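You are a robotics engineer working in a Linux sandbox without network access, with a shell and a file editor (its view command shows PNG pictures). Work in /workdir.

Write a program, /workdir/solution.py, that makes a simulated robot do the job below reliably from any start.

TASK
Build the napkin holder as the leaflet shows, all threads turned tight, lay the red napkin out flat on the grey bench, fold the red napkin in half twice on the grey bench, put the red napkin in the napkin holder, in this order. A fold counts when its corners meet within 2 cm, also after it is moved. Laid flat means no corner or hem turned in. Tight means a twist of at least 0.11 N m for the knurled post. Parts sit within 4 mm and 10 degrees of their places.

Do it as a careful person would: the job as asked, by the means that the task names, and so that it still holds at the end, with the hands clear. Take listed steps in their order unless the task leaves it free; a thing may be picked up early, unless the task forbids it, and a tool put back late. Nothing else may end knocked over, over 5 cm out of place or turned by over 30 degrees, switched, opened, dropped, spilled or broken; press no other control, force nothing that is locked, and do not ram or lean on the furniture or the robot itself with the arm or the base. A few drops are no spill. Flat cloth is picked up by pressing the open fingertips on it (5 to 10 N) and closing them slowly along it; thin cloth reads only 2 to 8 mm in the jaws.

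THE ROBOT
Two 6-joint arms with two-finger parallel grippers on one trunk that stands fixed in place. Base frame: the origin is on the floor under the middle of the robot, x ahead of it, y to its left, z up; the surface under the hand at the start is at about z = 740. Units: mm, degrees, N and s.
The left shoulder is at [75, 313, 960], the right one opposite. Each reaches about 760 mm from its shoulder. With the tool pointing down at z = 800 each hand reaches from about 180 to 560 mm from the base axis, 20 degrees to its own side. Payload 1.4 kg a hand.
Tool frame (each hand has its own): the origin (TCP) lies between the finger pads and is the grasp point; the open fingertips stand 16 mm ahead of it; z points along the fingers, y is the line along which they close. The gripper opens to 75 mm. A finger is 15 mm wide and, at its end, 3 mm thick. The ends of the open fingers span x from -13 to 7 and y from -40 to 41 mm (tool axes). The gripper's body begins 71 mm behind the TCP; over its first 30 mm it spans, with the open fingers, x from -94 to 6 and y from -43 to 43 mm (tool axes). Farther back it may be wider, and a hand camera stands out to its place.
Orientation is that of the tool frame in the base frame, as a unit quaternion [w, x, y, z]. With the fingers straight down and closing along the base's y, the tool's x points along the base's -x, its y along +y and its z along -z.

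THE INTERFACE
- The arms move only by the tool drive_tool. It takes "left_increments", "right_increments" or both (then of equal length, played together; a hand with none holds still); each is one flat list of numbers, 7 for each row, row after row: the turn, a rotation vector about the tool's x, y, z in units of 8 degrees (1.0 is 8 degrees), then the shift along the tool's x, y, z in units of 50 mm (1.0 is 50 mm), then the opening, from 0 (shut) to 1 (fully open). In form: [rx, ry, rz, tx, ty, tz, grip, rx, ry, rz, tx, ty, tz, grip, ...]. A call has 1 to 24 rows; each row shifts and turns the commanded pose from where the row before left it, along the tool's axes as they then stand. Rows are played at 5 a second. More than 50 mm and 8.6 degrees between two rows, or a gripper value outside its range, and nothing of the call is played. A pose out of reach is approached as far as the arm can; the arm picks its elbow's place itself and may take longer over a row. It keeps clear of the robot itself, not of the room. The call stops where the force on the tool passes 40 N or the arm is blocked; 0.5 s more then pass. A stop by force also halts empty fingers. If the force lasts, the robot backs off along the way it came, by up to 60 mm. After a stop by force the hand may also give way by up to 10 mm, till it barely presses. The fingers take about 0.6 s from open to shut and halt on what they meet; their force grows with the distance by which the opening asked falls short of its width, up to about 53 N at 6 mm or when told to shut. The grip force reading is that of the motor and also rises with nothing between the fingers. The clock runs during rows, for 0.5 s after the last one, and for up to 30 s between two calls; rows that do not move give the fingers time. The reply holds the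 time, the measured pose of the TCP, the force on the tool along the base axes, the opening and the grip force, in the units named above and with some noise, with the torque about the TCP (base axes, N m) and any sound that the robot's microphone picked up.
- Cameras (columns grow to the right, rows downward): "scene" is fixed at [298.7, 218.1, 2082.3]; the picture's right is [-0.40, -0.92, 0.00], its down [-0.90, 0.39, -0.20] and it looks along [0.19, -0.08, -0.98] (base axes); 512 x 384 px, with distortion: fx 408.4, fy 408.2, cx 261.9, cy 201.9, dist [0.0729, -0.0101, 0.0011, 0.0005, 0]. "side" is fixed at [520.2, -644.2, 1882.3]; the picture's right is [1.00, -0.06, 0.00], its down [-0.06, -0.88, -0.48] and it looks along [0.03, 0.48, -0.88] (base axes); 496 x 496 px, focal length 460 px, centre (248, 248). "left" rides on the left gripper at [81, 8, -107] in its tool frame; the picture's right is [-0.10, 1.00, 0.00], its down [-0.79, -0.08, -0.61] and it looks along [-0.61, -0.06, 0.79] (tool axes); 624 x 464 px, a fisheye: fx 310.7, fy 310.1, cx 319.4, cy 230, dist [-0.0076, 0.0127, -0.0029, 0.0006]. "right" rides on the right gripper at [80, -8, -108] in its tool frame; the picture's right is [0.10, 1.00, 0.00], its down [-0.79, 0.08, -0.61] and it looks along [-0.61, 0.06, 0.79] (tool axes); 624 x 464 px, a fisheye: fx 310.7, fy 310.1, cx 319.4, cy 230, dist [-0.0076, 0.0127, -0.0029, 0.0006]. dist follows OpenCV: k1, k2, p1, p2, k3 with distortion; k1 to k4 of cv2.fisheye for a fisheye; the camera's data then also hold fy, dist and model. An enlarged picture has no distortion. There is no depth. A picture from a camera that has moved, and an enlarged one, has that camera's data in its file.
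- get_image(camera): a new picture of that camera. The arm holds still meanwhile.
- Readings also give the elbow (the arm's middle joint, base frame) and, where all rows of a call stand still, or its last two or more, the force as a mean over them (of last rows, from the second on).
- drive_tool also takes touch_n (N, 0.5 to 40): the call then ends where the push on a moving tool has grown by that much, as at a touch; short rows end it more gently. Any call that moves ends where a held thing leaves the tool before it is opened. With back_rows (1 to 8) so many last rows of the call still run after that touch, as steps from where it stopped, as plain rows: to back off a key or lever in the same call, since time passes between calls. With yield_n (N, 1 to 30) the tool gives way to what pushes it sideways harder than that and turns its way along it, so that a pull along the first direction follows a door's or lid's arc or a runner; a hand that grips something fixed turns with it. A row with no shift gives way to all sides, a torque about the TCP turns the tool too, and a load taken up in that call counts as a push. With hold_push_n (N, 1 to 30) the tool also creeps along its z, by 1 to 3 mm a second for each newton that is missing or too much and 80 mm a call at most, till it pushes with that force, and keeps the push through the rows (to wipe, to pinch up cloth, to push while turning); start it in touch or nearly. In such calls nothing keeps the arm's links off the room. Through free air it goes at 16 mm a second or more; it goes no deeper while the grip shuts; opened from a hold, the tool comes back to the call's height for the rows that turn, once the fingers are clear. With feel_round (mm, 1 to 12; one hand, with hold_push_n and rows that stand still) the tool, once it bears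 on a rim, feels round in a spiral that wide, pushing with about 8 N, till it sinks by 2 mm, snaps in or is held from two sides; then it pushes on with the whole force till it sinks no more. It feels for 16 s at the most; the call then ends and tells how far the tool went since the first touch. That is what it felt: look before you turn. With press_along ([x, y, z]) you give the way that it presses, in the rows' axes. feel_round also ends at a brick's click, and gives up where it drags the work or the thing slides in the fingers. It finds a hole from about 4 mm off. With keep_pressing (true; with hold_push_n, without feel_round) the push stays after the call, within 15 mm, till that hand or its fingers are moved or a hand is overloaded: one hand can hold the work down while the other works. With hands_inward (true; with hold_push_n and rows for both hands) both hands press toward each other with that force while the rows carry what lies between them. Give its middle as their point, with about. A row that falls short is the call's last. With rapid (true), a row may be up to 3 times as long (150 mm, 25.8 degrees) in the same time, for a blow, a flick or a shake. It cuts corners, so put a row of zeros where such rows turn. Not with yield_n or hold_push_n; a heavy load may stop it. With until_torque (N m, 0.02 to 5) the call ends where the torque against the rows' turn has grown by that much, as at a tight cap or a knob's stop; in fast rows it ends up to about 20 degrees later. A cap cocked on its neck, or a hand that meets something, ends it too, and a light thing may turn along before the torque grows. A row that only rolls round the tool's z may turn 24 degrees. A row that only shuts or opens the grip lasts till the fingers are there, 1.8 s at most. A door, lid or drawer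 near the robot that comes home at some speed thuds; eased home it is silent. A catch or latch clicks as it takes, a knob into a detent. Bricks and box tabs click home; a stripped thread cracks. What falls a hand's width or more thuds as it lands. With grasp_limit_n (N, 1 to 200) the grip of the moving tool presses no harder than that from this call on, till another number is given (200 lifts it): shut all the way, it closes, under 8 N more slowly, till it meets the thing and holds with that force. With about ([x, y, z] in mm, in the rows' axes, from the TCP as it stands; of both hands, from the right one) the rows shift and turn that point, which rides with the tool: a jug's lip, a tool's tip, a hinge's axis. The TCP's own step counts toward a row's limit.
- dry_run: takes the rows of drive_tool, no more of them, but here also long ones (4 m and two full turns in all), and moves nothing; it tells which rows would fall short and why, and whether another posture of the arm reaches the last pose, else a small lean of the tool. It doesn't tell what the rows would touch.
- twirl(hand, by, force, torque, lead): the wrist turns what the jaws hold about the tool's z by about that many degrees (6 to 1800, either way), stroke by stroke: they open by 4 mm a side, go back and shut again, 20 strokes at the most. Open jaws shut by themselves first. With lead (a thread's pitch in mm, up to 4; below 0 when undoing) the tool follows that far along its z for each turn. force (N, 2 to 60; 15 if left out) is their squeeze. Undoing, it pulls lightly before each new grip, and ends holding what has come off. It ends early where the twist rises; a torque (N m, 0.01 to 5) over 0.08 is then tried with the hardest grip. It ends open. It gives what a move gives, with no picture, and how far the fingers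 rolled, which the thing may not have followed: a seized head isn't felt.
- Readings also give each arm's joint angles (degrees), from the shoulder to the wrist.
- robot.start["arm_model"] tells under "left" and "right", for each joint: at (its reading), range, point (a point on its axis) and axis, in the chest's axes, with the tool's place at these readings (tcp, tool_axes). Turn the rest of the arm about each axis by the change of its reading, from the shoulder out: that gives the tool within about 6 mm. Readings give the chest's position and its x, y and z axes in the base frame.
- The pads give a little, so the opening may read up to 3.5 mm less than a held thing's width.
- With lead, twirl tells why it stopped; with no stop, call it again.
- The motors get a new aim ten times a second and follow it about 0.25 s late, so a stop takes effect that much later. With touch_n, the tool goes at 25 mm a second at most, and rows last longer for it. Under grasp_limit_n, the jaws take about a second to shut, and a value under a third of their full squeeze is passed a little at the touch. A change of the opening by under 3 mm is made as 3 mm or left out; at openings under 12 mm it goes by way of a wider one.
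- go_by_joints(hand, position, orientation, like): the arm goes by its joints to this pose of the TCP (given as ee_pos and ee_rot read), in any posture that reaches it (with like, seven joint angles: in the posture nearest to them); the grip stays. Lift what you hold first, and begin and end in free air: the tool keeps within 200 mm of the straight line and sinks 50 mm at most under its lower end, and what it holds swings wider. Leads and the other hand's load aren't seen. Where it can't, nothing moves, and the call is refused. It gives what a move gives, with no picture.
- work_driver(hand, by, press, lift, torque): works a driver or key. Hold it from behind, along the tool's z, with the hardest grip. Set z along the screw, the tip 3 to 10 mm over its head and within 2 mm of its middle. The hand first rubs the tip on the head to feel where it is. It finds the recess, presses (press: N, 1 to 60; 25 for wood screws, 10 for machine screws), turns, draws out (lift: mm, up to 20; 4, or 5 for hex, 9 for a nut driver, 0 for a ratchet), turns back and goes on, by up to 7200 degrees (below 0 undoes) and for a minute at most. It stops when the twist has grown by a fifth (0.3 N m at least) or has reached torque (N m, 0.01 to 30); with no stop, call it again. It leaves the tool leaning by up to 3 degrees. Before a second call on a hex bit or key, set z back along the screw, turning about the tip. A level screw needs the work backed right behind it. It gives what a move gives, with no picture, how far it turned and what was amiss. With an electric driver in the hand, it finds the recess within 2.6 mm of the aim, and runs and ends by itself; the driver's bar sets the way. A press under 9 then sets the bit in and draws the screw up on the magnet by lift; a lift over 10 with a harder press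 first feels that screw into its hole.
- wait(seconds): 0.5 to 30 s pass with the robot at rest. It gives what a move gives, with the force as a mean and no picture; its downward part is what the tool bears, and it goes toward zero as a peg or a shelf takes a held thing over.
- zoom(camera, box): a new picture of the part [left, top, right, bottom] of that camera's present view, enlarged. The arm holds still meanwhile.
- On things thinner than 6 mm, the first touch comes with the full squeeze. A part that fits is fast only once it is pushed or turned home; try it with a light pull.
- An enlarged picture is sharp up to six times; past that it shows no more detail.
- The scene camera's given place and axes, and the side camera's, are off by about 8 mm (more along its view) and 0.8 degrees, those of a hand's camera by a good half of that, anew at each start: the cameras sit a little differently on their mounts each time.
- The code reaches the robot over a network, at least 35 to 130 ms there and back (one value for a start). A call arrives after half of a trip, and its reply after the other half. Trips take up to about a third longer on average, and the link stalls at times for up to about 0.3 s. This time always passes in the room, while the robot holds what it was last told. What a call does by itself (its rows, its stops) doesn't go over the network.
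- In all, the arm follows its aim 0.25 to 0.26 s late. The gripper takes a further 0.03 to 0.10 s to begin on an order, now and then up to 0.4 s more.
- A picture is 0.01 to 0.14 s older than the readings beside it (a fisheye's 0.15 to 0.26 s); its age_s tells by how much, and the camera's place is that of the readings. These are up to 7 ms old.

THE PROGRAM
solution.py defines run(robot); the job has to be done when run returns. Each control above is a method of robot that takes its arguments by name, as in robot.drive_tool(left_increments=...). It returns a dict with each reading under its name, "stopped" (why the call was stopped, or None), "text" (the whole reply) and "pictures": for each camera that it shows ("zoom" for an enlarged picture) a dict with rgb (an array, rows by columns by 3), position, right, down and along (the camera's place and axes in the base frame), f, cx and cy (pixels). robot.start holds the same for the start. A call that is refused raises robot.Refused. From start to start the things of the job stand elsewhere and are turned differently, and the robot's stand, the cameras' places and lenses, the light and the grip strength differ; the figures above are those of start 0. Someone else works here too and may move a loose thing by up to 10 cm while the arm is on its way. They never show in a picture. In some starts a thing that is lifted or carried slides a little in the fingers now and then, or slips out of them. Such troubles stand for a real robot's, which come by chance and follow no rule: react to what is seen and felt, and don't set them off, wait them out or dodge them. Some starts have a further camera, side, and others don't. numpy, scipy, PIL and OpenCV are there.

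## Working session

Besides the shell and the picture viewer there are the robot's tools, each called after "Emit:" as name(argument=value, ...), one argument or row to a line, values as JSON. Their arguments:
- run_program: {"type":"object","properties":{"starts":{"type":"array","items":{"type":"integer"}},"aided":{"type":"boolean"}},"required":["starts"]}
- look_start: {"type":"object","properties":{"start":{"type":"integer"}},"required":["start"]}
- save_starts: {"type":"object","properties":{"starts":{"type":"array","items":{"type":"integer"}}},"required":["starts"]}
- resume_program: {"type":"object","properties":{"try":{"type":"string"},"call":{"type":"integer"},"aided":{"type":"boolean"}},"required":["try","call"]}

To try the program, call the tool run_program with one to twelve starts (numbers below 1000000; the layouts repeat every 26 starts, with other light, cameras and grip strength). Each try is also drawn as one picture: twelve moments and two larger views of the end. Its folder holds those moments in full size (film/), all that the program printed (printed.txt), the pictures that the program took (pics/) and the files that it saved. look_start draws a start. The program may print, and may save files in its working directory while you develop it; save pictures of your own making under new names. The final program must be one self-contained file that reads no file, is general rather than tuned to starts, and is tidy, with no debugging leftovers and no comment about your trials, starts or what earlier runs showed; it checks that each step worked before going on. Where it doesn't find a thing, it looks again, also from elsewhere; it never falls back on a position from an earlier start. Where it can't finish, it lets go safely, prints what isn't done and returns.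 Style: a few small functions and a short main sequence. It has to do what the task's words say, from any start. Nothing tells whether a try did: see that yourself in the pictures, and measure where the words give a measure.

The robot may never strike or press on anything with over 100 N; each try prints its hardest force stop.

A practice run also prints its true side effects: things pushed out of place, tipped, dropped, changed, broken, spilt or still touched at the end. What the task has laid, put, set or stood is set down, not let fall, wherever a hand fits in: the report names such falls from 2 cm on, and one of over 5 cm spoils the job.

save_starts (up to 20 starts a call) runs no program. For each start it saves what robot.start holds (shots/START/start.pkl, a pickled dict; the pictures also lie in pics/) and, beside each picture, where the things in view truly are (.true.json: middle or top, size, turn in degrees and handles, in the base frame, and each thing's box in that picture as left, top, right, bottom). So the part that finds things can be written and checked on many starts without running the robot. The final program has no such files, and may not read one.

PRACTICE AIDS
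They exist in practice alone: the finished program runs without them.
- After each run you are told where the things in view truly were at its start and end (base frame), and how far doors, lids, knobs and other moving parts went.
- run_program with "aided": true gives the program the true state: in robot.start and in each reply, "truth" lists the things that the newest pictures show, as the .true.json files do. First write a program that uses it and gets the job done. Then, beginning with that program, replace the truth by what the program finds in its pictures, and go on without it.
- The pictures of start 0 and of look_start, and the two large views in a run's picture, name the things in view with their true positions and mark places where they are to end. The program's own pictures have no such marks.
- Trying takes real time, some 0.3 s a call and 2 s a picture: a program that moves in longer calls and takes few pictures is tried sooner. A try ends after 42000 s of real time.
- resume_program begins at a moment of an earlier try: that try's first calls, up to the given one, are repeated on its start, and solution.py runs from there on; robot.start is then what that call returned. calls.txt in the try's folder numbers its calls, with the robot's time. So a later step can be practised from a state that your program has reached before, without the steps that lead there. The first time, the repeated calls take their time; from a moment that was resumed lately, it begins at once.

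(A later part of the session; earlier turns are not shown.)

```bash
cd /workdir; cat src/a_vision.py src/a_zshapes.py src/c_plan.py
```

```text
# ---------------------------------------------------------------- fitting shapes to pictures

class Solid:
    """A convex piece of a thing. `look` names the colour that sets it off; with None it only hides."""

    def __init__(self, points, look=None, hides=True):
        self.points, self.look, self.hides = np.asarray(points, float), look, hides

    def placed(self, t, look=None):
        return Solid(carry(t, self.points), look, self.hides)

    def outline(self):
        """Ends of the silhouette's edges as seen from the origin, and their outward normals."""
        rays = unit(self.points)
        axis = unit(rays.mean(0))
        for _ in range(30):
            if (rays @ axis).min() > 0.08:
                break
            axis = unit(axis + 0.1 * rays[(rays @ axis).argmin()])
        flat = rays @ frame((0, 0, 0), axis, np.eye(3)[np.abs(axis).argmin()])[:3, :3]
        order = cv2.convexHull(np.float32(1000 * flat[:, :2] / flat[:, 2:]), returnPoints=False)[:, 0]
        start, end = self.points[order], self.points[np.roll(order, -1)]
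        return start, end, unit(np.cross(end, start))


def box(x, y, z):
    return np.array(list(itertools.product(x, y, z)), float)


def rod(a, b, radius, sides=20):
    a, b = np.asarray(a, float), np.asarray(b, float)
    axes = frame(a, b - a, np.eye(3)[np.abs(b - a).argmin()])[:3, :2]
    angles = np.linspace(0, 2 * np.pi, sides, endpoint=False)
    ring = radius * 1.008 * np.c_[np.cos(angles), np.sin(angles)] @ axes.T
    return np.r_[a + ring, b + ring]


def tone(view, look):
    """A picture that is high where the given look is."""
    if look not in view.tones:
        r, g, b = np.log(cv2.GaussianBlur(view.rgb.astype(np.float32), (0, 0), 0.7) + 20).transpose(2, 0, 1)
        view.tones[look] = {"wood": r - b, "metal": b - r, "dark": -(r + g + b) / 4, "light": (r + g + b) / 4,
                            "teal": (g + b) / 2 - r, "red": r - g}[look]
    return view.tones[look]


class Unknown:
    """A pose to be estimated: a guess and its uncertainty along and about its own axes."""

    def __init__(self, guess, mm, degrees):
        self.guess = guess
        self.spread = np.maximum(np.r_[np.broadcast_to(mm, 3), np.broadcast_to(degrees, 3)], 1e-3)
        self.step = np.zeros(6)

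    @property
    def value(self):
        return self.guess @ twist(self.step * self.spread)


def resolve(chain):
    out = np.eye(4)
    for link in chain:
        out = out @ (link.value if isinstance(link, Unknown) else link)
    return out


class Sight:
    """A shape in a picture. The camera's pose and the shape's are products of poses and Unknowns."""

    def __init__(self, view, camera, body, solids, screens=()):
        self.view, self.camera, self.body, self.solids, self.screens = view, camera, body, solids, screens

    def relation(self):
        return inv(resolve(self.camera)) @ resolve(self.body)

    def contour(self, spacing):
        """Points of the unhidden silhouette in the camera's frame, with tangents, normals and looks."""
        to_camera = inv(resolve(self.camera))
        solids = [s.placed(to_camera @ resolve(self.body), s.look) for s in self.solids]
        solids += [s.placed(to_camera @ resolve(chain)) for chain, shape in self.screens for s in shape]
        solids = [s for s in solids if s.points[:, 2].max() > 5]
        outlines = [s.outline() for s in solids]
        found = [np.zeros((0, 11))]
        for index, (solid, (start, end, normal)) in enumerate(zip(solids, outlines)):
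            if solid.look:
                ends = np.cumsum(norm(unit(end) - unit(start))) * self.view.focal[0]
                marks = np.arange(0.5 * spacing, ends[-1], max(spacing, ends[-1] / 400))
                place = np.interp(marks, np.r_[0, ends], np.arange(len(ends) + 1))
                k = place.astype(int)
                points = start[k] + (end[k] - start[k]) * (place - k)[:, None]
                found.append(np.c_[points, unit(end[k] - start[k]), normal[k], np.full((len(k), 2), [index, LOOKS.index(solid.look)])])
        found = np.concatenate(found)
        keep = self.view.inside(self.view.pixels(found[:, :3]), 4)
        for index, (solid, (_, _, normal)) in enumerate(zip(solids, outlines)):
            if solid.hides:
                gap = (unit(found[:, :3]) @ normal.T).max(1)
                keep &= (found[:, 9] == index) | (gap > (1.5 if solid.look else 3.0) / self.view.focal[0])
        found = found[keep]
        return found[:, :3], found[:, 3:6], found[:, 6:9], found[:, 10].astype(int)

    def search(self, reach):
        """Look for each silhouette point's edge within `reach` pixels of where it is expected."""
        points, tangents, normals, looks = self.contour(4.0)
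        self.expected = len(points)
        steps = np.arange(-np.ceil(reach) - 2, np.ceil(reach) + 2.5)
        rays = unit(points)[:, None] + normals[:, None] * steps[:, None] / self.view.focal[0]
        pixels = self.view.pixels(rays)
        profile = np.zeros(rays.shape[:2])
        for look in set(looks):
            profile[looks == look] = sample(tone(self.view, LOOKS[look]), pixels[looks == look])
        drop = (profile[:, :-2] - profile[:, 2:]) * self.view.inside(pixels[:, 1:-1])
        peak = (drop[:, 1:-1] >= drop[:, :-2]) & (drop[:, 1:-1] > drop[:, 2:]) & (drop[:, 1:-1] > 0.05)
        score = peak * np.sqrt(np.clip(drop[:, 1:-1], 0, 0.4)) * (1 - 0.5 * (steps[2:-2] / (reach + 1)) ** 2)
        good = np.flatnonzero(score.max(1, initial=0) > 0)
        k = score[good].argmax(1) + 1
        a, b, c = (drop[good, k + i] for i in (-1, 0, 1))
        offset = steps[k + 1] + 0.5 * (a - c) / (a - 2 * b + c - 1e-9)
        self.rays = unit(unit(points[good]) + normals[good] * offset[:, None] / self.view.focal[0])
        back = inv(self.relation())
        self.points, self.tangents = carry(back, points[good]), tangents[good] @ back[:3, :3].T
        self.pixel_size = norm(points[good]) / self.view.focal[0]
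        self.noise = np.hypot(0.5, 0.25 / self.pixel_size)

    def misses(self):
        """Distances in pixels from the found edges to the shape's outline."""
        t = self.relation()
        normals = unit(np.cross(self.tangents @ t[:3, :3].T, carry(t, self.points)))
        return (normals * self.rays).sum(1) * self.view.focal[0]

    def matched(self):
        return int((np.abs(self.misses()) < 2.5 * self.noise).sum())


LOOKS = ("wood", "metal", "dark", "light", "teal", "red")


def fit(sights, unknowns, reaches):
    """Move the Unknowns till the outlines lie on the pictures' edges; returns the share that do."""
    for reach in reaches:
        for sight in sights:
            sight.search(reach)
        noise = np.concatenate([s.noise for s in sights])
        for _ in range(3):
            misses = np.concatenate([s.misses() for s in sights])
            slopes = []
            for unknown, axis in itertools.product(unknowns, range(6)):
                unknown.step[axis] += 0.01
                slopes.append((np.concatenate([s.misses() for s in sights]) - misses) / 0.01)
                unknown.step[axis] -= 0.01
            scale = np.hypot(1.5 * noise, 0.3 * reach)
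            weight = 1 / (1 + (misses / scale) ** 2) ** 2 / (2 * scale) ** 2
            slopes, steps = np.array(slopes), np.concatenate([u.step for u in unknowns])
            spread = np.linalg.inv((slopes * weight) @ slopes.T + np.eye(len(steps)))
            steps -= spread @ ((slopes * weight) @ misses + steps)
            for i, unknown in enumerate(unknowns):
                own = slice(6 * i, 6 * i + 6)
                unknown.step, unknown.covariance = steps[own], spread[own, own] * np.outer(unknown.spread, unknown.spread)
    return sum(s.matched() for s in sights) / max(20, sum(s.expected for s in sights))


# ---------------------------------------------------------------- shapes

FINGER_TIP = np.array([[6.0, 0.3, 16], [-5.7, 0.3, 16], [6.0, 2.8, 16], [-5.7, 2.8, 16], [6.55, 0.3, 12.1], [6.55, 3.2, 12.1],
                       [6.56, 0.3, -11.3], [6.56, 7.4, -11.3], [-26.8, 0.3, -11.3]])
FINGER_ROOT = np.r_[FINGER_TIP[-3:], [[6.7, 5.1, -53], [6.7, 24.8, -53], [-52.4, 5.1, -44.1]]]


def gripper(width, look=None):
    """The hand as its own camera sees it."""
    fingers = [Solid((part + [0, width / 2, 0]) * [1, s, 1], look) for s in (1, -1) for part in (FINGER_TIP, FINGER_ROOT)]
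    return fingers + [Solid(box((-60, 10), (-width / 2 - 32, width / 2 + 32), (-100, -52)))]


BENCH_SIZE = np.array([790.0, 1190.0])
HOLDER_HALF, HOLDER_TOP = 142.0, 8.0
BOARD_HALF, BOARD_TOP = np.array([75.0, 150.0]), 9.0
SOCKET_X, SOCKET_Y, SOCKET_TOP = 131.0, 81.0, 25.0
STUD_X, STUD_Y, STUD_TOP = 60.0, 131.0, 22.0
SLOT_Y, SLOT_TOP = -130.5, 21.0

HOLDER = ([Solid(box((-HOLDER_HALF, HOLDER_HALF), (-HOLDER_HALF, HOLDER_HALF), (0, HOLDER_TOP)), "wood", hides=False),
           Solid(box((-39, 39), (SLOT_Y - 6, SLOT_Y + 6), (HOLDER_TOP, SLOT_TOP)), "dark")]
          + [Solid(rod((x, y, HOLDER_TOP), (x, y, SOCKET_TOP), 8, 8))
             for x in (-SOCKET_X, SOCKET_X) for y in (-SOCKET_Y, SOCKET_Y)])
BOARD = [Solid(box((-BOARD_HALF[0], BOARD_HALF[0]), (-BOARD_HALF[1], BOARD_HALF[1]), (0, BOARD_TOP)), "wood", hides=False)]
BOARD += [Solid(rod((x, y, BOARD_TOP), (x, y, 31), 9, 8)) for x in (-35, 35) for y in (-22, 140)]


class Block:
    """An obstacle: a box about a pose, grown by a radius."""

    def __init__(self, centre, half, radius=0.0):
        self.back, self.half, self.radius = inv(centre), np.asarray(half, float), radius
        self.centre, self.reach = at(centre), norm(self.half) + radius

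    def distance(self, points):
        over = np.abs(carry(self.back, points)) - self.half
        return norm(np.maximum(over, 0)) + np.minimum(over.max(-1), 0) - self.radius


def capsule(a, b, radius):
    a, b = np.asarray(a, float), np.asarray(b, float)
    return Block(frame((a + b) / 2, b - a, np.eye(3)[np.abs(b - a).argmin()]), (0, 0, norm(b - a) / 2), radius)


def hand_balls(width):
    """Balls (centre, radius) that cover the hand and wrist, in the tool's frame."""
    balls = []
    for z, low, thick in ((14, -5, 3), (7, -9, 4.5), (0, -14, 5.5), (-10, -22, 7.5), (-20, -30, 11.5),
                          (-32, -40, 16), (-46, -56, 22), (-60, -92, 25)):
        radius = thick / 2
        for x in np.linspace(low + radius, 7 - radius, int((7 - low) / max(thick, 7)) + 2):
            balls += [(x, s * (width / 2 + radius), z, radius) for s in (1, -1)]
    balls += [(x, y, -84, 17) for x in (-76, -44, -12) for y in (-30, 0, 30)]
    balls += [(-44, 0, z, 34) for z in (-115, -145)] + [(-44, 0, -180, 46), (-44, 0, -225, 50)]
    balls += [(x, 0, -120, 10) for x in (10, 30, 50, 70)] + [(90, 0, -118, 28)]
    return np.array(balls)


# ---------------------------------------------------------------- the room, and ways through it

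TRUNK = [Block(shift(0, 0, 895), (120, 400, 25)), Block(shift(0, 0, 1000), (0, 0, 600), 45)]


class Room:
    """What is known of the bench and the things on it."""

    def __init__(self, robot):
        self.rig = Rig(robot)
        self.bench = self.holder = self.board = None
        self.parts, self.heaps = [], []

    def fixtures(self):
        """The trunk and bench, and walls that may stand beside and behind the bench."""
        x, y = BENCH_SIZE / 2
        return TRUNK + [Block(self.bench @ shift(z=-200), (x, y, 200)),
                        Block(self.bench @ shift(y=y + 215), (2000, 200, 2000)),
                        Block(self.bench @ shift(x=x + 200), (200, 2000, 2000))]

    def obstacles(self, hand=None, without=()):
        blocks = self.fixtures() + self.heaps
        if self.holder is not None:
            blocks += [Block(self.holder, (HOLDER_HALF, HOLDER_HALF, HOLDER_TOP)), Block(self.board, (*BOARD_HALF, BOARD_TOP))]
            blocks += [capsule(*carry(self.board, [(x, y, 5), (x, y, 24)]), 8) for x in (-35, 35) for y in (-22, 140)]
            blocks += [capsule(*carry(self.holder, [(x, y, 5), (x, y, SOCKET_TOP - 6)]), 7)
                       for x in (-SOCKET_X, SOCKET_X) for y in (-SOCKET_Y, SOCKET_Y)]
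            blocks += [Block(self.holder @ shift(y=SLOT_Y), (39, 6, SLOT_TOP))]
        for part in self.parts:
            if part not in without and part.pose is not None and (hand is None or hand.part is not part):
                blocks += part.blocks()
        return blocks

    def clearance(self, hand, tools, width=None, without=(), other=None, load=True):
        """For each tool pose, the least distance from the hand and its load to anything else."""
        tools = np.asarray(tools).reshape(-1, 4, 4)
        balls = hand_balls(hand.opening if width is None else width)
        if hand.part is not None and load:
            balls = np.r_[balls, place_balls(hand.grasp, hand.part.balls)]
        points = np.einsum("nij,kj->nki", tools[:, :3, :3], balls[:, :3]) + tools[:, None, :3, 3]
        least = np.full(len(tools), 200.0)
        for block in self.obstacles(hand, without):
            near = norm(tools[:, :3, 3] - block.centre) < block.reach + 340
            if near.any():
                least[near] = np.minimum(least[near], (block.distance(points[near]) - balls[:, 3]).min(1))
        partner = self.rig.other(hand)
        if other is not False:
            theirs = arm_balls(partner, partner.aim if other is None else other) + [0, 0, 0, 20]
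            theirs = theirs[theirs[:, 3] > 29]
            least = np.minimum(least, (norm(points[:, balls[:, 3] > 9, None] - theirs[:, :3])
                                       - balls[balls[:, 3] > 9, 3:] - theirs[:, 3]).min((1, 2)))
        return least


def place_balls(t, balls):
    return np.c_[carry(t, balls[:, :3]), balls[:, 3]]


def arm_balls(hand, tool):
    upper, fore, wrist, _ = arm_frames(hand.side, hand.joints(tool))
    links = np.r_[np.linspace(at(upper), at(fore), 5), np.linspace(at(fore), at(wrist), 5)]
    return np.r_[place_balls(tool, hand_balls(hand.opening)), np.c_[links, np.full(10, 50.0)]]


def route(room, hand, goal, margin=12.0):
    """A free way through the air to the goal, as poses."""
    start = hand.aim
    ends = room.clearance(hand, [start, goal])
    best, best_gap = None, -np.inf
    aside = hand.side * 110 * Y + 40 * Z
    for leave, arrive, by_home in ((0, 0, 0), (50 * Z, 50 * Z, 0), (0, 90 * Z, 0), (90 * Z, 0, 0), (110 * Z, 110 * Z, 0),
                                   (0, aside, 0), (aside, 0, 0), (aside, aside, 0), (-80 * start[:3, 2], 0, 0),
                                   (-80 * start[:3, 2], -80 * goal[:3, 2], 0), (60 * Z, 60 * Z, 1), (0, 0, 1)):
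        stops = [moved(start, leave), *[rest_pose(hand)] * by_home, moved(goal, arrive)]
        if np.any(hand.slack(stops) < np.minimum(0.5, hand.slack([start, *[start] * by_home, goal]) - 0.1)):
            continue
        path = hand.line(stops[0]) if np.any(leave) else []
        for a, b in zip(stops, stops[1:]):
            path += hand.arc(b, a)
        path += hand.line(goal, start=stops[-1]) if np.any(arrive) else []
        dense = [blend(a, b, share) for a, b in zip([start] + path, path) for share in (0.5, 1.0)]
        gone = np.array([[apart(p, end)[0] for end in (start, goal)] for p in dense])
        wanted = np.minimum(margin, (ends - 2 + 0.15 * gone).min(1))
        gap = (room.clearance(hand, dense) - wanted).min()
        if gap > best_gap:
            best, best_gap = path, gap
        if gap >= 0:
            break
    if best_gap < -8:
        raise Failed(f"no free way for the {hand.name} hand to {at(goal).round()}")
    return best


def travel(room, hand, goal, opening=None):
    for _ in range(3):
        path = route(room, hand, goal)
        if not hand.follow(path + path[-1:], opening):
            length, angle = apart(hand.pose, goal)
            if length < 9 and angle < 2.2:
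                return
            hand.command = hand.read.copy()
    raise Failed(f"the {hand.name} hand is blocked")


def rest_pose(hand):
    return shift(290, 340 * hand.side, 960) @ DOWN


def rest(room, *hands):
    for hand in hands:
        if apart(hand.aim, rest_pose(hand))[0] > 15:
            travel(room, hand, rest_pose(hand))


def attitudes(tilts=(0, 15, 30, 45), step=15):
    """Tool orientations that lean from straight down by the given angles."""
    leans = [np.eye(4)] * (0 in tilts) + [turn(turn(Z, a)[:3, 0], t) for t in tilts if t for a in range(0, 360, 30)]
    return np.array([lean @ turn(Z, yaw) @ DOWN for lean in leans for yaw in range(0, 360, step)])


ATTITUDES = attitudes((0, 15, 30, 45, 60, 75))


def lookouts(room, hand, point, distances, lowest=850.0, gaze=(-0.3, 0, 1)):
    """Free, reachable tool poses whose camera has the point in the open part of its picture."""
    tools = np.concatenate([ATTITUDES] * len(distances))
    sight = np.repeat(distances, len(ATTITUDES))[:, None] * unit(gaze) + at(hand.mount)
    tools[:, :3, 3] = point - np.einsum("nij,nj->ni", tools[:, :3, :3], sight)
    tools = tools[(hand.slack(tools) > 5) & (tools[:, 2, 3] > lowest)]
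    return tools[room.clearance(hand, tools, JAW_SPAN if hand.part is None else None) > 25] if len(tools) else tools


def gaze_of(hand, tools, point):
    return unit(point - (tools @ hand.mount)[..., :3, 3])


def look_at(room, hand, point, distance, along=-Z, lowest=850.0):
    """Move a hand's camera so that it sees the point along about the given direction."""
    for stretch in (1.0, 1.3, 1.7, 2.3):
        tools = lookouts(room, hand, point, [distance * stretch], lowest)
        if len(tools):
            effort = np.abs(hand.joints(tools) - hand.joints(hand.aim)).sum(1)
            travel(room, hand, tools[np.argmax(gaze_of(hand, tools, point) @ unit(along) - effort / 1500)])
            return hand.picture()
    raise Failed(f"the {hand.name} hand cannot look at {point.round()}")
```

```bash
cd /workdir; cat src/d_survey.py src/g_cloth.py src/h_handling.py
```

```text
# ---------------------------------------------------------------- finding the bench and boards, and calibrating

WIDE_SEARCH, NEAR_SEARCH, FINE_SEARCH = (50, 35, 25, 18, 12, 8, 5, 3, 2), (16, 11, 8, 5, 3, 2), (6, 4, 3, 2)


class Plan:
    """A picture redrawn as seen from straight above, for one height."""

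    def __init__(self, view, z, low, high, cell):
        self.low, self.cell = np.asarray(low, float), cell
        self.points = np.dstack(np.meshgrid(np.arange(low[0], high[0], cell), np.arange(low[1], high[1], cell), [z], indexing="ij"))
        pixels = view.project(self.points)
        self.seen = view.inside(pixels)
        self.rgb = sample(view.rgb, pixels)
        self.logs = np.log(cv2.GaussianBlur(self.rgb.astype(np.float32), (0, 0), 0.8) + 20)

    def cells(self, points):
        return (np.asarray(points)[..., :2] - self.low) / self.cell

    def place(self, cells):
        return self.low + np.asarray(cells) * self.cell


def best_rectangle(plan, score, half, band, yaws):
    """The flat pose of the rectangle that has the highest scores just inside and the lowest just outside."""
    span = int((norm(half) + band) / plan.cell) + 1
    grid = np.dstack(np.mgrid[-span:span + 1, -span:span + 1]) * plan.cell
    best = (-np.inf, None)
    for yaw in yaws:
        over = (np.abs(grid @ turn(Z, yaw)[:2, :2]) - half).max(-1)
        kernel = np.float32(-np.sign(over) * (np.abs(over) < band))
        match = cv2.filter2D(np.float32(score * plan.seen), -1, kernel, borderType=cv2.BORDER_CONSTANT)
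        cell = np.unravel_index(match.argmax(), match.shape)
        if match[cell] > best[0]:
            best = (match[cell], flat_pose(*plan.place(cell), yaw))
    return best[1]


def within(points, centre, half):
    return (np.abs(carry(inv(centre), points)[..., :2]) < half).all(-1)


def find_bench(view):
    """The bench is a cooler grey than the walls and the floor."""
    plan = Plan(view, BENCH_Z, (-300, -1400), (1400, 1000), 10.0)
    light, warmth = plan.logs.mean(-1), plan.logs[..., 0] - plan.logs[..., 2]
    plain = plan.seen & (light > np.median(light[plan.seen]) - 0.45) & (np.abs(warmth - np.median(warmth[plan.seen])) < 0.2)
    around = ndimage.uniform_filter(warmth * plain, 21) / np.maximum(ndimage.uniform_filter(1.0 * plain, 21), 1e-3)
    return best_rectangle(plan, np.clip(around - warmth, -0.03, 0.03) * plain, BENCH_SIZE / 2, 50, range(-60, 61, 3))


def bench_colours(plan, bench):
    """Redness, yellowness and lightness, relative to the bench's grey."""
    logs = plan.logs - np.median(plan.logs[plan.seen & within(plan.points, bench, BENCH_SIZE / 2)], axis=0)
    return logs[..., 0] - logs[..., 1], logs[..., 1] - logs[..., 2], logs.mean(-1)


def find_boards(room, view):
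    """Rough poses of the holder and the parts board, but for turns that leave their outlines alike."""
    plan = Plan(view, BENCH_Z + 8, (-200, -1100), (1000, 900), 5.0)
    red, yellow, _ = bench_colours(plan, room.bench)
    wood = (yellow > 0.2) & (red > 0.05) & (red < 1.3 * yellow) & within(plan.points, room.bench, BENCH_SIZE / 2)
    holder = best_rectangle(plan, wood, np.full(2, HOLDER_HALF), 40, range(0, 90, 2))
    wood &= ~within(plan.points, holder, HOLDER_HALF + 20)
    return holder, best_rectangle(plan, wood, BOARD_HALF, 40, range(0, 180, 2))


def own_hand(view, camera):
    """The looking hand, as a screen that hides things."""
    return [(camera[:1], gripper(view.width))] if view.hand else []


def oriented(view, guess, turns, mark, look):
    """Of the turns of a board that look alike, the one with its mark where the picture has it."""
    options = [guess @ turn(Z, a) for a in turns]
    scores = [np.sort(sample(tone(view, look), view.project(carry(t, mark))[None])[0])[-len(mark) // 3:].mean() for t in options]
    return options[int(np.argmax(scores))]


SLOT_MARK = box(np.linspace(-30, 30, 7), (SLOT_Y - 3, SLOT_Y, SLOT_Y + 3), (SLOT_TOP - 2,))
STAND_MARK = box(np.linspace(-30, 30, 7), (-132, -128, -124), (25, 35, 45))


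def calibrate_mount(hand, views):
    """Find how the camera sits on the hand from the fingers' outlines."""
    mount = Unknown(hand.mount, 4.0, 0.3)
    if fit([Sight(v, [mount], [], gripper(v.width, "dark")) for v in views], [mount], WIDE_SEARCH[1:]) < 0.5:
        raise Failed(f"the {hand.name} camera does not show the fingers")
    hand.mount = mount.value


class Calibration:
    """Joint offsets of both arms, the scene camera's pose and the boards' places, from sightings of the boards."""

    def __init__(self, room, scene):
        self.room, self.scene, self.sightings = room, scene, []
        self.guesses = (room.holder, room.board, scene.pose)
        self.x = np.zeros(30)
        self.spread = np.r_[[0.7, 0.9, 0.9, 4, 3, 3, 18, 14, 8] * 2, [25, 25, 3] * 2, [6, 6, 9, 0.6, 0.6, 0.6]]

    def add(self, view, name, reaches=WIDE_SEARCH):
        hand, shape = view.hand, {"holder": HOLDER, "board": BOARD}[name]
        camera = Unknown(view.tool if hand else view.pose, 15 if hand else 25, 4 if hand else 1.5)
        chain = [camera, hand.mount] if hand else [camera]
        sight = Sight(view, chain, [getattr(self.room, name)], shape, own_hand(view, chain))
        if fit([sight], [camera], reaches) < 0.55:
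            return False
        slop = np.diag(np.square([0.8] * 3 + [0.15] * 3 if hand else [0.3] * 3 + [0.02] * 3))
        self.sightings.append((hand, hand and inverse(hand.side, hand.read), name, inv(getattr(self.room, name)) @ camera.value,
                               np.linalg.inv(np.linalg.cholesky(camera.covariance + slop))))
        self.solve()
        return True

    def unpack(self, x):
        x = x * self.spread
        arms = {hand: (x[9 * i:9 * i + 6], x[9 * i + 6:9 * i + 9]) for i, hand in enumerate(self.room.rig.hands)}
        boards = {name: self.guesses[i] @ flat_pose(*x[18 + 3 * i:21 + 3 * i], z=0) for i, name in enumerate(("holder", "board"))}
        return arms, boards, self.guesses[2] @ twist(x[24:])

    def errors(self, x):
        arms, boards, scene = self.unpack(x)
        out = [x]
        for hand, joints, name, seen, weight in self.sightings:
            camera = moved(forward(hand.side, joints + arms[hand][0]), arms[hand][1]) if hand else scene
            error = weight @ untwist(inv(boards[name] @ seen) @ camera)
            out.append(error / (1 + error @ error / 25) ** 0.25)
        return np.concatenate(out)

    def solve(self):
        self.x = least_squares(self.errors, self.x, method="lm", xtol=1e-3, ftol=1e-3).x
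        arms, boards, self.room.rig.scene_pose = self.unpack(self.x)
        self.room.holder, self.room.board = boards["holder"], boards["board"]
        for hand, (offsets, base) in arms.items():
            hand.offsets, hand.base = offsets, base


def varied_lookouts(room, hand, point, distances, count):
    """Poses that see the point from above, with joint angles as unlike each other as can be."""
    tools = lookouts(room, hand, point, distances, 880)
    steep = -gaze_of(hand, tools, point)[:, 2] if len(tools) else np.zeros(0)
    tools = tools[steep > min(0.75, steep.max(initial=0) - 0.1)]
    joints, chosen = hand.joints(tools) * [2, 1, 1, 1, 1, 0.5], []
    gaps = np.full(len(tools), np.inf)
    while len(chosen) < min(count, len(tools)):
        chosen.append(int(gaps.argmax()) if chosen else int(norm(joints - joints.mean(0)).argmin()))
        gaps = np.minimum(gaps, norm(joints - joints[chosen[-1]]))
    return tools[sorted(chosen, key=lambda i: joints[i, 5])]


def survey(room):
    """Find the bench, the holder and the parts board, and calibrate arms and cameras on them."""
    rig = room.rig
    room.bench = find_bench(View(rig.robot.start["pictures"]["scene"]))
    for hand in rig.hands:
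        travel(room, hand, shift(240, 130 * hand.side, 990) @ turn(Z, -25 * hand.side) @ DOWN, JAW_SPAN)
    scene = rig.overview()
    room.holder, room.board = find_boards(room, scene)
    room.holder = oriented(rig.zoom(scene, carry(room.holder, HOLDER[0].points)), room.holder, (0, 90, 180, 270), SLOT_MARK, "dark")
    room.board = oriented(rig.zoom(scene, carry(room.board, BOARD[0].points * 1.1)), room.board, (0, 180), STAND_MARK, "teal")
    calibration = Calibration(room, scene)
    for name in ("holder", "board"):
        calibration.add(rig.zoom(scene, carry(getattr(room, name), box((-170, 170), (-170, 170), (0,)))), name, WIDE_SEARCH[2:])
        scene.pose = rig.scene_pose
    rest(room, *rig.hands)
    for hand, own, far in ((rig.right, "holder", "board"), (rig.left, "board", "holder")):
        views = [look_at(room, hand, at(getattr(room, own)), 380, lowest=900)]
        for opening in (40, JAW_SPAN):
            hand.jaws(opening)
            views.append(hand.picture())
        calibrate_mount(hand, views)
        good = 0
        for name, distances, count in ((own, (300, 400), 6), (far, (450, 560), 2)):
            for tool in varied_lookouts(room, hand, at(getattr(room, name)), distances, count):
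                travel(room, hand, tool)
                good += calibration.add(hand.picture(), name, WIDE_SEARCH if good < 3 else NEAR_SEARCH)
        if good < 3:
            raise Failed(f"the {hand.name} camera does not show the boards")
        rest(room, hand)
    return calibration


# ---------------------------------------------------------------- seeing the napkin

CLOTH_Z = BENCH_Z + 2


def disc(radius):
    return cv2.getStructuringElement(cv2.MORPH_ELLIPSE, (2 * int(radius) + 1,) * 2)


class Cloth:
    """The napkin's outline on the bench, as seen in one picture."""

    def __init__(self, room, view, z=CLOTH_Z, cell=1.0):
        corners = view.on_level(box((0, view.size[0] - 1), (0, view.size[1] - 1), (0,))[:, :2], z)
        self.plan = plan = Plan(view, z, np.maximum(corners.min(0)[:2], (0, -900)), np.minimum(corners.max(0)[:2], (1000, 600)), cell)
        logs = plan.logs - room.grey
        self.red = red = (logs[..., 0] - logs[..., 1]) * plan.seen
        yellow = logs[..., 1] - logs[..., 2]
        strong = np.uint8((red > 0.4) & (red > 1.8 * yellow))
        strong = cv2.morphologyEx(strong, cv2.MORPH_OPEN, disc(1.5 / cell))
        mask = cv2.morphologyEx(strong, cv2.MORPH_CLOSE, disc(14 / cell))
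        mask |= cv2.dilate(mask, disc(5 / cell)) & cv2.morphologyEx(np.uint8((red > 0.1) & (red > yellow)), cv2.MORPH_OPEN, disc(2 / cell)) & (logs.mean(-1) > -0.1) & (red < 0.3)
        contours = cv2.findContours(mask, cv2.RETR_EXTERNAL, cv2.CHAIN_APPROX_NONE)[0]
        if not contours:
            raise Failed("the napkin is not in sight")
        contour = max(contours, key=cv2.contourArea)
        self.mask = cv2.drawContours(np.zeros_like(mask), [contour], 0, 1, -1)
        self.depth = cv2.distanceTransform(self.mask, cv2.DIST_L2, 5) * cell
        self.area = self.mask.sum() * cell ** 2
        line = plan.place(contour[:, 0, ::-1])
        gone = np.r_[0, np.cumsum(norm(np.diff(ndimage.gaussian_filter1d(line, 2, axis=0, mode="wrap"), axis=0)))]
        self.outline = np.stack([np.interp(np.arange(0, gone[-1]), gone, c) for c in line.T], -1)
        self.centre = plan.place(np.argwhere(self.mask).mean(0))

    def read(self, image, points):
        cells = self.plan.cells(points)[..., ::-1]
        return sample(np.float32(image), cells.reshape(-1, 1, 2)).reshape(cells.shape[:-1])

    def tips(self, arm=26):
        """The outline's outward kinks: (place, direction inward, angle)."""
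        ahead, behind = (unit(np.roll(self.outline, s, 0) - self.outline) for s in (-arm, arm))
        angle = np.degrees(np.arccos(np.clip((ahead * behind).sum(1), -1, 1)))
        inward = unit(ahead + behind)
        angle[self.read(self.mask, self.outline + 8 * inward) < 0.5] = 180
        found = []
        for i in np.flatnonzero((angle == ndimage.minimum_filter1d(angle, arm, mode="wrap")) & (angle < 150)):
            sides = [np.take(self.outline, i + s * np.arange(5, arm + 4), 0, mode="wrap") for s in (1, -1)]
            ways = [unit(side[-8:].mean(0) - side[:8].mean(0)) for side in sides]
            meet = np.linalg.lstsq(np.c_[ways[0], -ways[1]], sides[1].mean(0) - sides[0].mean(0), rcond=None)[0]
            place = sides[0].mean(0) + meet[0] * ways[0]
            if norm(place - self.outline[i]) < 7:
                found.append((place, unit(ways[0] + ways[1]), np.degrees(np.arccos(ways[0] @ ways[1]))))
            else:
                found.append((self.outline[i], inward[i], angle[i]))
        return found


# ---------------------------------------------------------------- handling the napkin

FINGER_END = 16.0
ARM_STIFFNESS = 0.55  # N per mm


def leaning(hand, point, pitch, wrist):
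    """The tool pose at a point, leaning outward by `pitch`, with the last two joints at `wrist`."""
    local = turn(Y, -pitch) @ turn(X, hand.side * (wrist[0] + hand.offsets[4] - 90)) @ turn(Z, hand.side * (wrist[1] + hand.offsets[5])) @ DOWN
    reach, offset = point - hand.base - shoulder(hand.side), local[:3, :3] @ WRIST_IN_TOOL
    return pose(point, turn(Z, heading(reach) + np.degrees(np.arcsin(np.clip(offset[1] / norm(reach[:2]), -1, 1)))) @ local)


def pitch_of(hand, tool):
    q = hand.joints(tool) + hand.offsets
    return 180 - q[1:4].sum()


def upright(hand, point, wrist=None, pitch=0.0, slack=4.0):
    """The reachable tool pose at a point whose outward lean is nearest to `pitch`."""
    wrist = hand.joints(hand.aim)[4:] if wrist is None else wrist
    pitches = sorted(np.arange(-60, 140, 2.5), key=lambda p: abs(p - pitch))
    tools = np.array([leaning(hand, point, p, wrist) for p in pitches])
    room = hand.slack(tools)
    return tools[np.argmax(room >= min(slack, room.max()))]


def pinch_poses(hand, point, across):
    """Reachable tool poses that set both fingertips on a point of the bench, the most upright first."""
    tools = np.array([shift(point[0], point[1], CLOTH_Z) @ turn(Z, heading(across) + yaw) @ turn(Y, lean) @ DOWN @ shift(z=-FINGER_END)
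                      for lean in (0, -10, 10, -20, 20, -30, 30, -40, 40) for yaw in (-90, 90)])
    return tools[hand.slack(tools) > 3]


def pinch(room, hand, tool, opening=30.0, press=7.0, steps=5):
    """Press the open fingertips on the cloth and close them."""
    travel(room, hand, moved(tool, 45 * Z), opening)
    hand.go(moved(tool, 6 * Z), 20)
    hand.settle(moved(tool, 6 * Z), 2.0, 2)
    hand.nudge(-8 * Z, 8)
    aim = hand.aim
    widths = [opening] * 3 + list(np.linspace(opening, 0, steps + 1)[1:]) + [0] * 3
    room.rig.drive({hand: [(aim @ shift(0.05 * (i % 2)), w) for i, w in enumerate(widths)]}, hold_push_n=press)
    hand.command = hand.read @ shift(z=press / ARM_STIFFNESS)


def resync(*hands):
    for hand in hands:
        hand.command = hand.read.copy()


def sweep(rig, stops, step=30.0, **options):
    """Move hands together through poses, given as equally long lists."""
    paths = {hand: [] for hand in stops}
    last = {hand: hand.aim for hand in stops}
    for goals in zip(*stops.values()):
        count = max(len(hand.line(goal, step, last[hand])) for hand, goal in zip(stops, goals))
        for hand, goal in zip(stops, goals):
            paths[hand] += [(blend(last[hand], goal, (i + 1) / count), hand.opening) for i in range(count)]
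            last[hand] = goal
    return rig.drive(paths, **options)


def tow(rig, ways, wrists=None, pitch=0.0, step=30.0):
    """Carry pinched cloth along polygons, one for each hand; on the first leg the hands turn to `wrists` and `pitch`."""
    stops = {hand: np.r_[[at(hand.aim)], way] for hand, way in ways.items()}
    gone = np.r_[0, np.cumsum(np.max([norm(np.diff(way, axis=0)) for way in stops.values()], 0) + 1e-3)]
    marks = np.concatenate([np.linspace(a, b, int((b - a) / step) + 2)[1:] for a, b in zip(gone, gone[1:])])
    for hand, way in stops.items():
        points = np.stack([np.interp(marks, gone, c) for c in way.T], -1)
        first = np.r_[hand.joints(hand.aim)[4:], pitch_of(hand, hand.aim)]
        last = np.r_[wrists[hand] if wrists else first[:2], first[2] if pitch is None else pitch]
        angles = first + np.minimum(marks / gone[1], 1)[:, None] * (last - first)
        stops[hand] = [upright(hand, p, a[:2], a[2]) for p, a in zip(points, angles)]
    return sweep(rig, stops, step + 5)


def park(room, *hands):
    for hand in hands:
        travel(room, hand, shift(190, 470 * hand.side, 980) @ turn(Z, 30 * hand.side) @ DOWN)


def let_go(room, *hands, opening=30.0):
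    room.rig.drive({hand: [(hand.aim, opening)] * 2 + [(p, opening) for p in hand.line(upright(hand, at(hand.aim) + 70 * Z, pitch=pitch_of(hand, hand.aim)), 25)] for hand in hands})


NAPKIN = 360.0


def pinch_places(cloth, tip, opening):
    """(middle, closing direction) of the pinch nearest to a tip that has both fingertips on the cloth."""
    place, inward = tip[:2]
    across = np.array([-inward[1], inward[0]])
    spots = place + np.array([a * inward + b * across for a in range(6, 70, 2) for b in range(-20, 21, 2)])
    depth = np.minimum(*(cloth.read(cloth.depth, spots + s * opening / 2 * across) for s in (1, -1)))
    cost = norm(spots - place) + 1000 * (depth < 5)
    return spots[cost.argmin()], across


def stretch(rig, most, lag=11.0):
    """Move the hands apart till the cloth between them is taut; returns their distance."""
    way = unit((at(rig.left.aim) - at(rig.right.aim)) * [1, 1, 0])

    def spans():
        return [(at(a) - at(b)) @ way for a, b in ((rig.left.aim, rig.right.aim), (rig.left.pose, rig.right.pose))]

    def widen(by):
        sweep(rig, {hand: [moved(hand.aim, hand.side * by / 2 * way)] for hand in rig.hands}, 10)

    widen(8)
    rest_lag = np.subtract(*spans())
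    while spans()[0] < most:
        widen(min(24, most + 1 - spans()[0]))
        print('      stretch', np.round(spans(), 1), rig.left.force @ way, rig.right.force @ way, rig.left.width, rig.right.width)
        if np.subtract(*spans()) - rest_lag > lag:
            widen(spans()[1] - spans()[0])
            break
    return spans()[1]


SIDEWAYS = attitudes((45, 60, 75, 90, 105), 15)


def snatch_poses(room, hand, point, run_up=70.0):
    """Reachable, free tool poses that come at a point in the air from the side."""
    tools = SIDEWAYS.copy()
    tools[:, :3, 3] = point
    tools = tools[(hand.slack(tools) > 4) & (hand.slack(tools @ shift(z=-run_up)) > 3)]
    return tools[np.minimum(room.clearance(hand, tools, JAW_SPAN), room.clearance(hand, tools @ shift(z=-run_up), JAW_SPAN)) > 5]
```

```bash
cd /workdir; cat dev/devtail.py dev/util.py build.py tests/pinch1.py
```

```text
import pickle as _pk, time as _tm
np.set_printoptions(precision=1, suppress=True, linewidth=170)
class _Log:
    """dev wrapper: records every call"""
    def __init__(s, robot):
        s._r = robot; s.start = robot.start; s.Refused = robot.Refused; s.n = 0; s.last = robot.start; s.truth = robot.start.get('truth', [])
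        s.f = open('calls.pkl', 'wb'); _pk.dump(('start', {}, robot.start), s.f); s.t0 = _tm.time()
    def __getattr__(s, name):
        def call(**k):
            r = getattr(s._r, name)(**k); s.n += 1; s.last = r
            if 'truth' in r: s.truth = r['truth']
            _pk.dump((name, k, r), s.f); s.f.flush()
            if r.get('stopped'): print('   [%d stopped] %s' % (s.n, r['stopped'][:150]))
            for key in r:
                if 'sound' in key or 'heard' in key: print('   [%d %s] %s' % (s.n, key, r[key]))
            return r
        return call
def things(rig, name):
    return [t for t in rig.robot.truth if t['name'] == name]
class _P(_pk.Pickler):
    def persistent_id(s, o):
        if isinstance(o, _Log): return 'robot'
        if isinstance(o, type) and globals().get(o.__name__) is o: return 'G:' + o.__name__
    def reducer_override(s, o):
        if globals().get(type(o).__name__) is type(o) and not isinstance(o, _Log):
            d = dict(o.__dict__)
            if isinstance(o, View): d['tones'] = {}
            return (object.__new__, (type(o),), d)
        return NotImplemented
def checkpoint(room, name, extra=None):
    n = room.rig.robot.n
    with open(f'ck_{n}.pkl', 'wb') as f: _P(f).dump((room, extra, n))
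    print(f'[checkpoint {name}: call {n}]')
def restore(robot, run, n):
    class U(_pk.Unpickler):
        def persistent_load(s, i): return robot if i == 'robot' else globals()[i[2:]]
    room, extra, robot.n = U(open(f'/workdir/runs/{run}/ck_{n}.pkl', 'rb')).load()
    return room, extra
def keep(view, name):
    cv2.imwrite(name + '.png', view.rgb[..., ::-1])
    d = {k: v for k, v in view.__dict__.items() if k not in ('tones', 'hand')}; d['hand'] = view.hand.name if view.hand else None
    _pk.dump(d, open(name + '.pk', 'wb'))
import os as _os
def start_no(): return int(_os.getcwd().split('start')[-1].split('_')[0])
def surveyed(robot):
    """dev: survey with cache per start number"""
    path = f'/workdir/cache/{start_no()}.pkl'
    room = Room(robot); rig = room.rig
    if _os.path.exists(path):
        d = _pk.load(open(path, 'rb'))
        room.bench, room.holder, room.board, rig.scene_pose = d['room']
        for h in rig.hands: h.offsets, h.base, h.mount = d[h.name]
        for h in rig.hands: h.follow(h.arc(rest_pose(h)) + [rest_pose(h)])
    else:
        survey(room)
        _pk.dump({'room': (room.bench, room.holder, room.board, rig.scene_pose), **{h.name: (h.offsets, h.base, h.mount) for h in rig.hands}}, open(path, 'wb'))
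    robot.get_image(camera='scene')
    t = [t for t in robot.truth if t['name'] == 'napkin holder' and 'centre' in t]
    b = [t for t in robot.truth if t['name'] == 'rail board']
    room.off = np.zeros(3)
    if t: room.off[:2] = (at(room.holder) - t[0]['centre'])[:2] if not b else ((at(room.holder) - t[0]['centre'] + at(room.board) - b[0]['centre']) / 2)[:2]
    return room
def true_corners(room):
    room.rig.robot.get_image(camera='scene')
    n = things(room.rig, 'red napkin')[0]
    return np.array(n['own_corners']) + room.off, n['lies_open']
def see(room, name=None, low=(180, -330), high=(760, 400)):
    rig = room.rig; v = rig.overview()
    if not hasattr(room, 'grey'):
        P = Plan(v, 740, (0, -900), (1000, 600), 10.0); room.grey = np.median(P.logs[P.seen & within(P.points, room.bench, BENCH_SIZE / 2)], 0)
    z = rig.zoom(v, box((low[0], high[0]), (low[1], high[1]), (740,)))
    z.truth = [t for t in rig.robot.truth if t['name'] == 'red napkin']; z.grey = room.grey; z.off = room.off
    if name: keep(z, name)
    return Cloth(room, z)
def clock(room, what):
    print(f'{what}: sim {room.rig.reply["time"]:.0f} real {_tm.time() - room.rig.robot.t0:.0f} call {room.rig.robot.n}')
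import traceback as _tb, builtins as _bi
_logf = open('log.txt', 'w')
def print(*a, **k):
    _bi.print(*a, file=_logf, flush=True)
def say(*a):
    print(*a); _bi.print(*a)
def guard(f):
    def run(robot):
        try: f(_Log(robot))
        except Exception as e:
            print(_tb.format_exc()); say('EXC', repr(e)[:150], [f'{x.name}:{x.lineno}' for x in _tb.extract_tb(e.__traceback__)[-4:]])
    return run
def lane(room):
    h = carry(room.holder, HOLDER[0].points)[:, 1].max(); b = carry(room.board, BOARD[0].points)[:, 1].min()
    return carry(room.bench, (-BENCH_SIZE[0] / 2, 0, 0))[0], (h + b) / 2
import json,pickle,sys
sys.path.insert(0,'/workdir/dev')
from lib import *
from PIL import Image
from mont import mont
np.set_printoptions(precision=2,suppress=True,linewidth=170)
def loadpic(path):
    d=json.load(open(path.replace('.png','.json'))); d['rgb']=np.array(Image.open(path).convert('RGB')); return View(d)
def calls(run):
    f=open(f'/workdir/runs/{run}/calls.pkl','rb'); out=[]
    while True:
        try: out.append(pickle.load(f))
        except EOFError: return out
def save(p,rgb): Image.fromarray(rgb).save(p)
def shot(i): return pickle.load(open(f'/workdir/shots/{i}/start.pkl','rb'))
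def truth(i): return json.load(open(f'/workdir/shots/{i}/pics/000_scene.true.json'))['things']
def readpose(r,h):
    w,x,y,z=r[h+'_ee_rot']; return pose(r[h+'_ee_pos'],Rotation.from_quat([x,y,z,w]).as_matrix())
def draw(sights,scale=1,crop=False):
    v=sights[0].view; im=cv2.resize(v.rgb,None,fx=scale,fy=scale,interpolation=cv2.INTER_CUBIC); U=[]
    for s in sights:
        p=s.contour(4.0)[0]; U.append(v.pixels(p))
        for u in v.pixels(p): cv2.circle(im,tuple(int(a*16) for a in (u+.5)*scale-.5),12,(255,0,255),-1,cv2.LINE_AA,4)
        if hasattr(s,'rays'):
            ok=np.abs(s.misses())<2.5*s.noise
            for u,o in zip(v.pixels(s.rays),ok): cv2.circle(im,tuple(int(a*16) for a in (u+.5)*scale-.5),12,(0,255,0) if o else (255,0,0),-1,cv2.LINE_AA,4)
    if crop and len(np.concatenate(U)):
        U=np.concatenate(U)*scale; a=np.maximum(U.min(0)-25,0).astype(int); b=(U.max(0)+25).astype(int); im=im[a[1]:b[1],a[0]:b[0]]
    return im
def handviews(run):
    """(hand, view, last reading) for each hand picture"""
    out=[];last=None
    for n,a,r in calls(run):
        if 'left_ee_pos' in r: last=r
        if n=='get_image' and a['camera'] in('left','right'): out.append((a['camera'],View(r['pictures'][a['camera']]),last))
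    return out
def sildist(solids,T,rays):
    d=[(rays@s.placed(T).outline()[2].T).max(1) for s in solids if s.look]
    return np.min(d,0)
def refine_shape(P,sigma,groups,iters=3):
    """groups: list of (unknowns,[(sight,shapefn)]); joint GN with Schur complement"""
    P0=P.copy();P=P.copy()
    for it in range(iters):
        A=np.diag(1/sigma**2);b=(P-P0)/sigma**2;keep=[];allr=[]
        for us,ss in groups:
            def f(P): return np.concatenate([sildist(fn(P),s.relation(),s.rays)*s.view.focal[0]/s.noise for s,fn in ss])
            r=f(P);allr.append(r);w=1/(1+(r/2)**2)**2
            Jp=np.array([(f(P+0.02*e)-r)/0.02 for e in np.eye(len(P))]);Ju=[]
            for u in us:
                for k in range(6):
                    u.step[k]+=.005;Ju.append((f(P)-r)/.005);u.step[k]-=.005
            Ju=np.array(Ju);st=np.concatenate([u.step for u in us])
            C=np.linalg.inv((Ju*w)@Ju.T+np.eye(len(st)));B=(Jp*w)@Ju.T;g=(Ju*w)@r+st
            A+=(Jp*w)@Jp.T-B@C@B.T;b+=(Jp*w)@r-B@C@g;keep.append((us,C,B,g))
        dP=-np.linalg.solve(A,b);P+=dP
        for us,C,B,g in keep:
            for u,d in zip(us,(-C@(g+B.T@dP)).reshape(-1,6)): u.step+=d
        print('med',np.median(np.abs(np.concatenate(allr))),P)
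    return P
def kept(run,name):
    v=object.__new__(View); v.__dict__=pickle.load(open(f'/workdir/runs/{run}/{name}.pk','rb')); v.tones={}; return v
def loadck(run,n):
    import lib
    class U(pickle.Unpickler):
        def persistent_load(s,i): return None if i=='robot' else getattr(lib,i[2:])
    return U(open(f'/workdir/runs/{run}/ck_{n}.pkl','rb')).load()[:2]
def drawcloth(c,extra=(),scale=1.0,pad=40):
    im=c.plan.rgb.copy(); P=lambda p: tuple(int(round(v)) for v in c.plan.cells(p)[::-1])
    for p in c.outline[::3]: im[P(p)[::-1]]=(255,255,0)
    for t in c.tips():
        p,d,a=t[:3]; cv2.line(im,P(p),P(p+20*d),(0,0,255),1); cv2.putText(im,'%d'%a,P(p-18*d),0,.4,(0,0,0),1)
    for i,p in enumerate(extra): cv2.circle(im,P(p),4,(0,255,0),1); cv2.putText(im,str(i),P(p),0,.45,(0,255,255),1)
    u=c.plan.cells(c.outline); a=np.maximum(u.min(0)-pad,0).astype(int); b=(u.max(0)+pad).astype(int)
    return cv2.resize(im[a[0]:b[0],a[1]:b[1]],None,fx=scale,fy=scale,interpolation=cv2.INTER_CUBIC)
"""build.py [test.py]: concatenate src/*.py (+ dev tail + test) into solution.py"""
import sys,glob
src=''.join(open(f).read() for f in sorted(glob.glob('/workdir/src/*.py')))
open('/workdir/dev/lib.py','w').write(src)
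if len(sys.argv)>1:
    src+=open('/workdir/dev/devtail.py').read()+'\n'+''.join(open(f).read()+'\n' for f in sys.argv[1:])
compile(src,'solution.py','exec')
open('/workdir/solution.py','w').write(src)
def trial(room, h, p, across, opening, press, step, roll=0.0, watch=None, limit=None, jig=0.0, end=0, lean=0):
    rig = room.rig
    tool = pinch_poses(h, p, across); tool = tool[np.argmin(np.abs(h.joints(tool[:2])[:, 5]))] @ shift(z=16) @ turn(X, roll) @ turn(Y, lean) @ shift(z=-16)
    def snap(n):
        if watch: keep(rig.zoom(rig.other(h).picture(), np.r_[p, 755] + box((-25, 25), (-25, 25), (-20, 20))), watch + n)
    h.go(moved(tool, 30 * Z), opening=opening); h.go(moved(tool, 6 * Z), 20); h.settle(moved(tool, 6 * Z), 1.5, 3); h.nudge(-8 * Z, 8)
    t0 = rig.reply['time']
    h.follow([h.aim] * 6, hold_push_n=press); e1 = untwist(inv(tool) @ h.pose); f1 = h.force[2]; m1 = np.array(rig.reply[h.name + '_moment']) @ tool[:3, :3]
    ws = list(np.linspace(opening, end, int(round((opening - end) / step)) + 1)[1:]) + [end] * 2; aim = h.aim
    rig.drive({h: [(aim @ shift(jig * (i % 2)), v) for i, v in enumerate(ws)]}, hold_push_n=press, **({'grasp_limit_n': limit} if limit else {})); snap('c')
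    e2 = untwist(inv(tool) @ h.pose); w1 = h.width; t1 = rig.reply['time']
    h.command = h.read @ shift(z=press / ARM_STIFFNESS)
    h.nudge(55 * Z, 20); snap('d'); w2 = h.width; resync(h)
    say(f'{watch} o{opening} p{press} r{roll} step{step} lim{limit} jig{jig} end{end} w {w1} {w2} t {t1 - t0:.1f}'); print(e1, f1, m1 * 100, e2)
    h.go(moved(tool, 8 * Z)); h.jaws(opening, grasp_limit_n=200); h.nudge(30 * Z)
@guard
def run(robot):
    room, _ = restore(robot, '015_start2', 68); rig = room.rig
    R, L = rig.right, rig.left
    p = np.array([480., 110]); across = np.array([0.97, 0.22]); t = pinch_poses(L, p, across)[:2]
    travel(room, L, moved(t[np.argmin(np.abs(L.joints(t)[:, 5]))], 60 * Z))
    look_at(room, R, np.r_[p, 750], 260, along=unit([-0.2, 0.9, -0.3]), lowest=790)
    trial(room, L, p, across, 50, 10, 50, limit=4, watch='A')
    trial(room, L, p, across, 50, 10, 3.2, jig=0.6, watch='B')
    trial(room, L, p, across, 50, 10, 4, end=3, jig=0.6, watch='C')
    trial(room, L, p, across, 50, 18, 4, jig=0.6, watch='D')
    trial(room, L, p, across, 50, 4, 4, jig=0.6, watch='E')
    trial(room, L, p, across, 50, 8, 4, jig=0.6, roll=-3, watch='F')
    trial(room, L, p, across, 75, 8, 4, jig=0.6, watch='G')
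    trial(room, L, p, across, 75, 8, 75, watch='H')
    clock(room, 'end')
```

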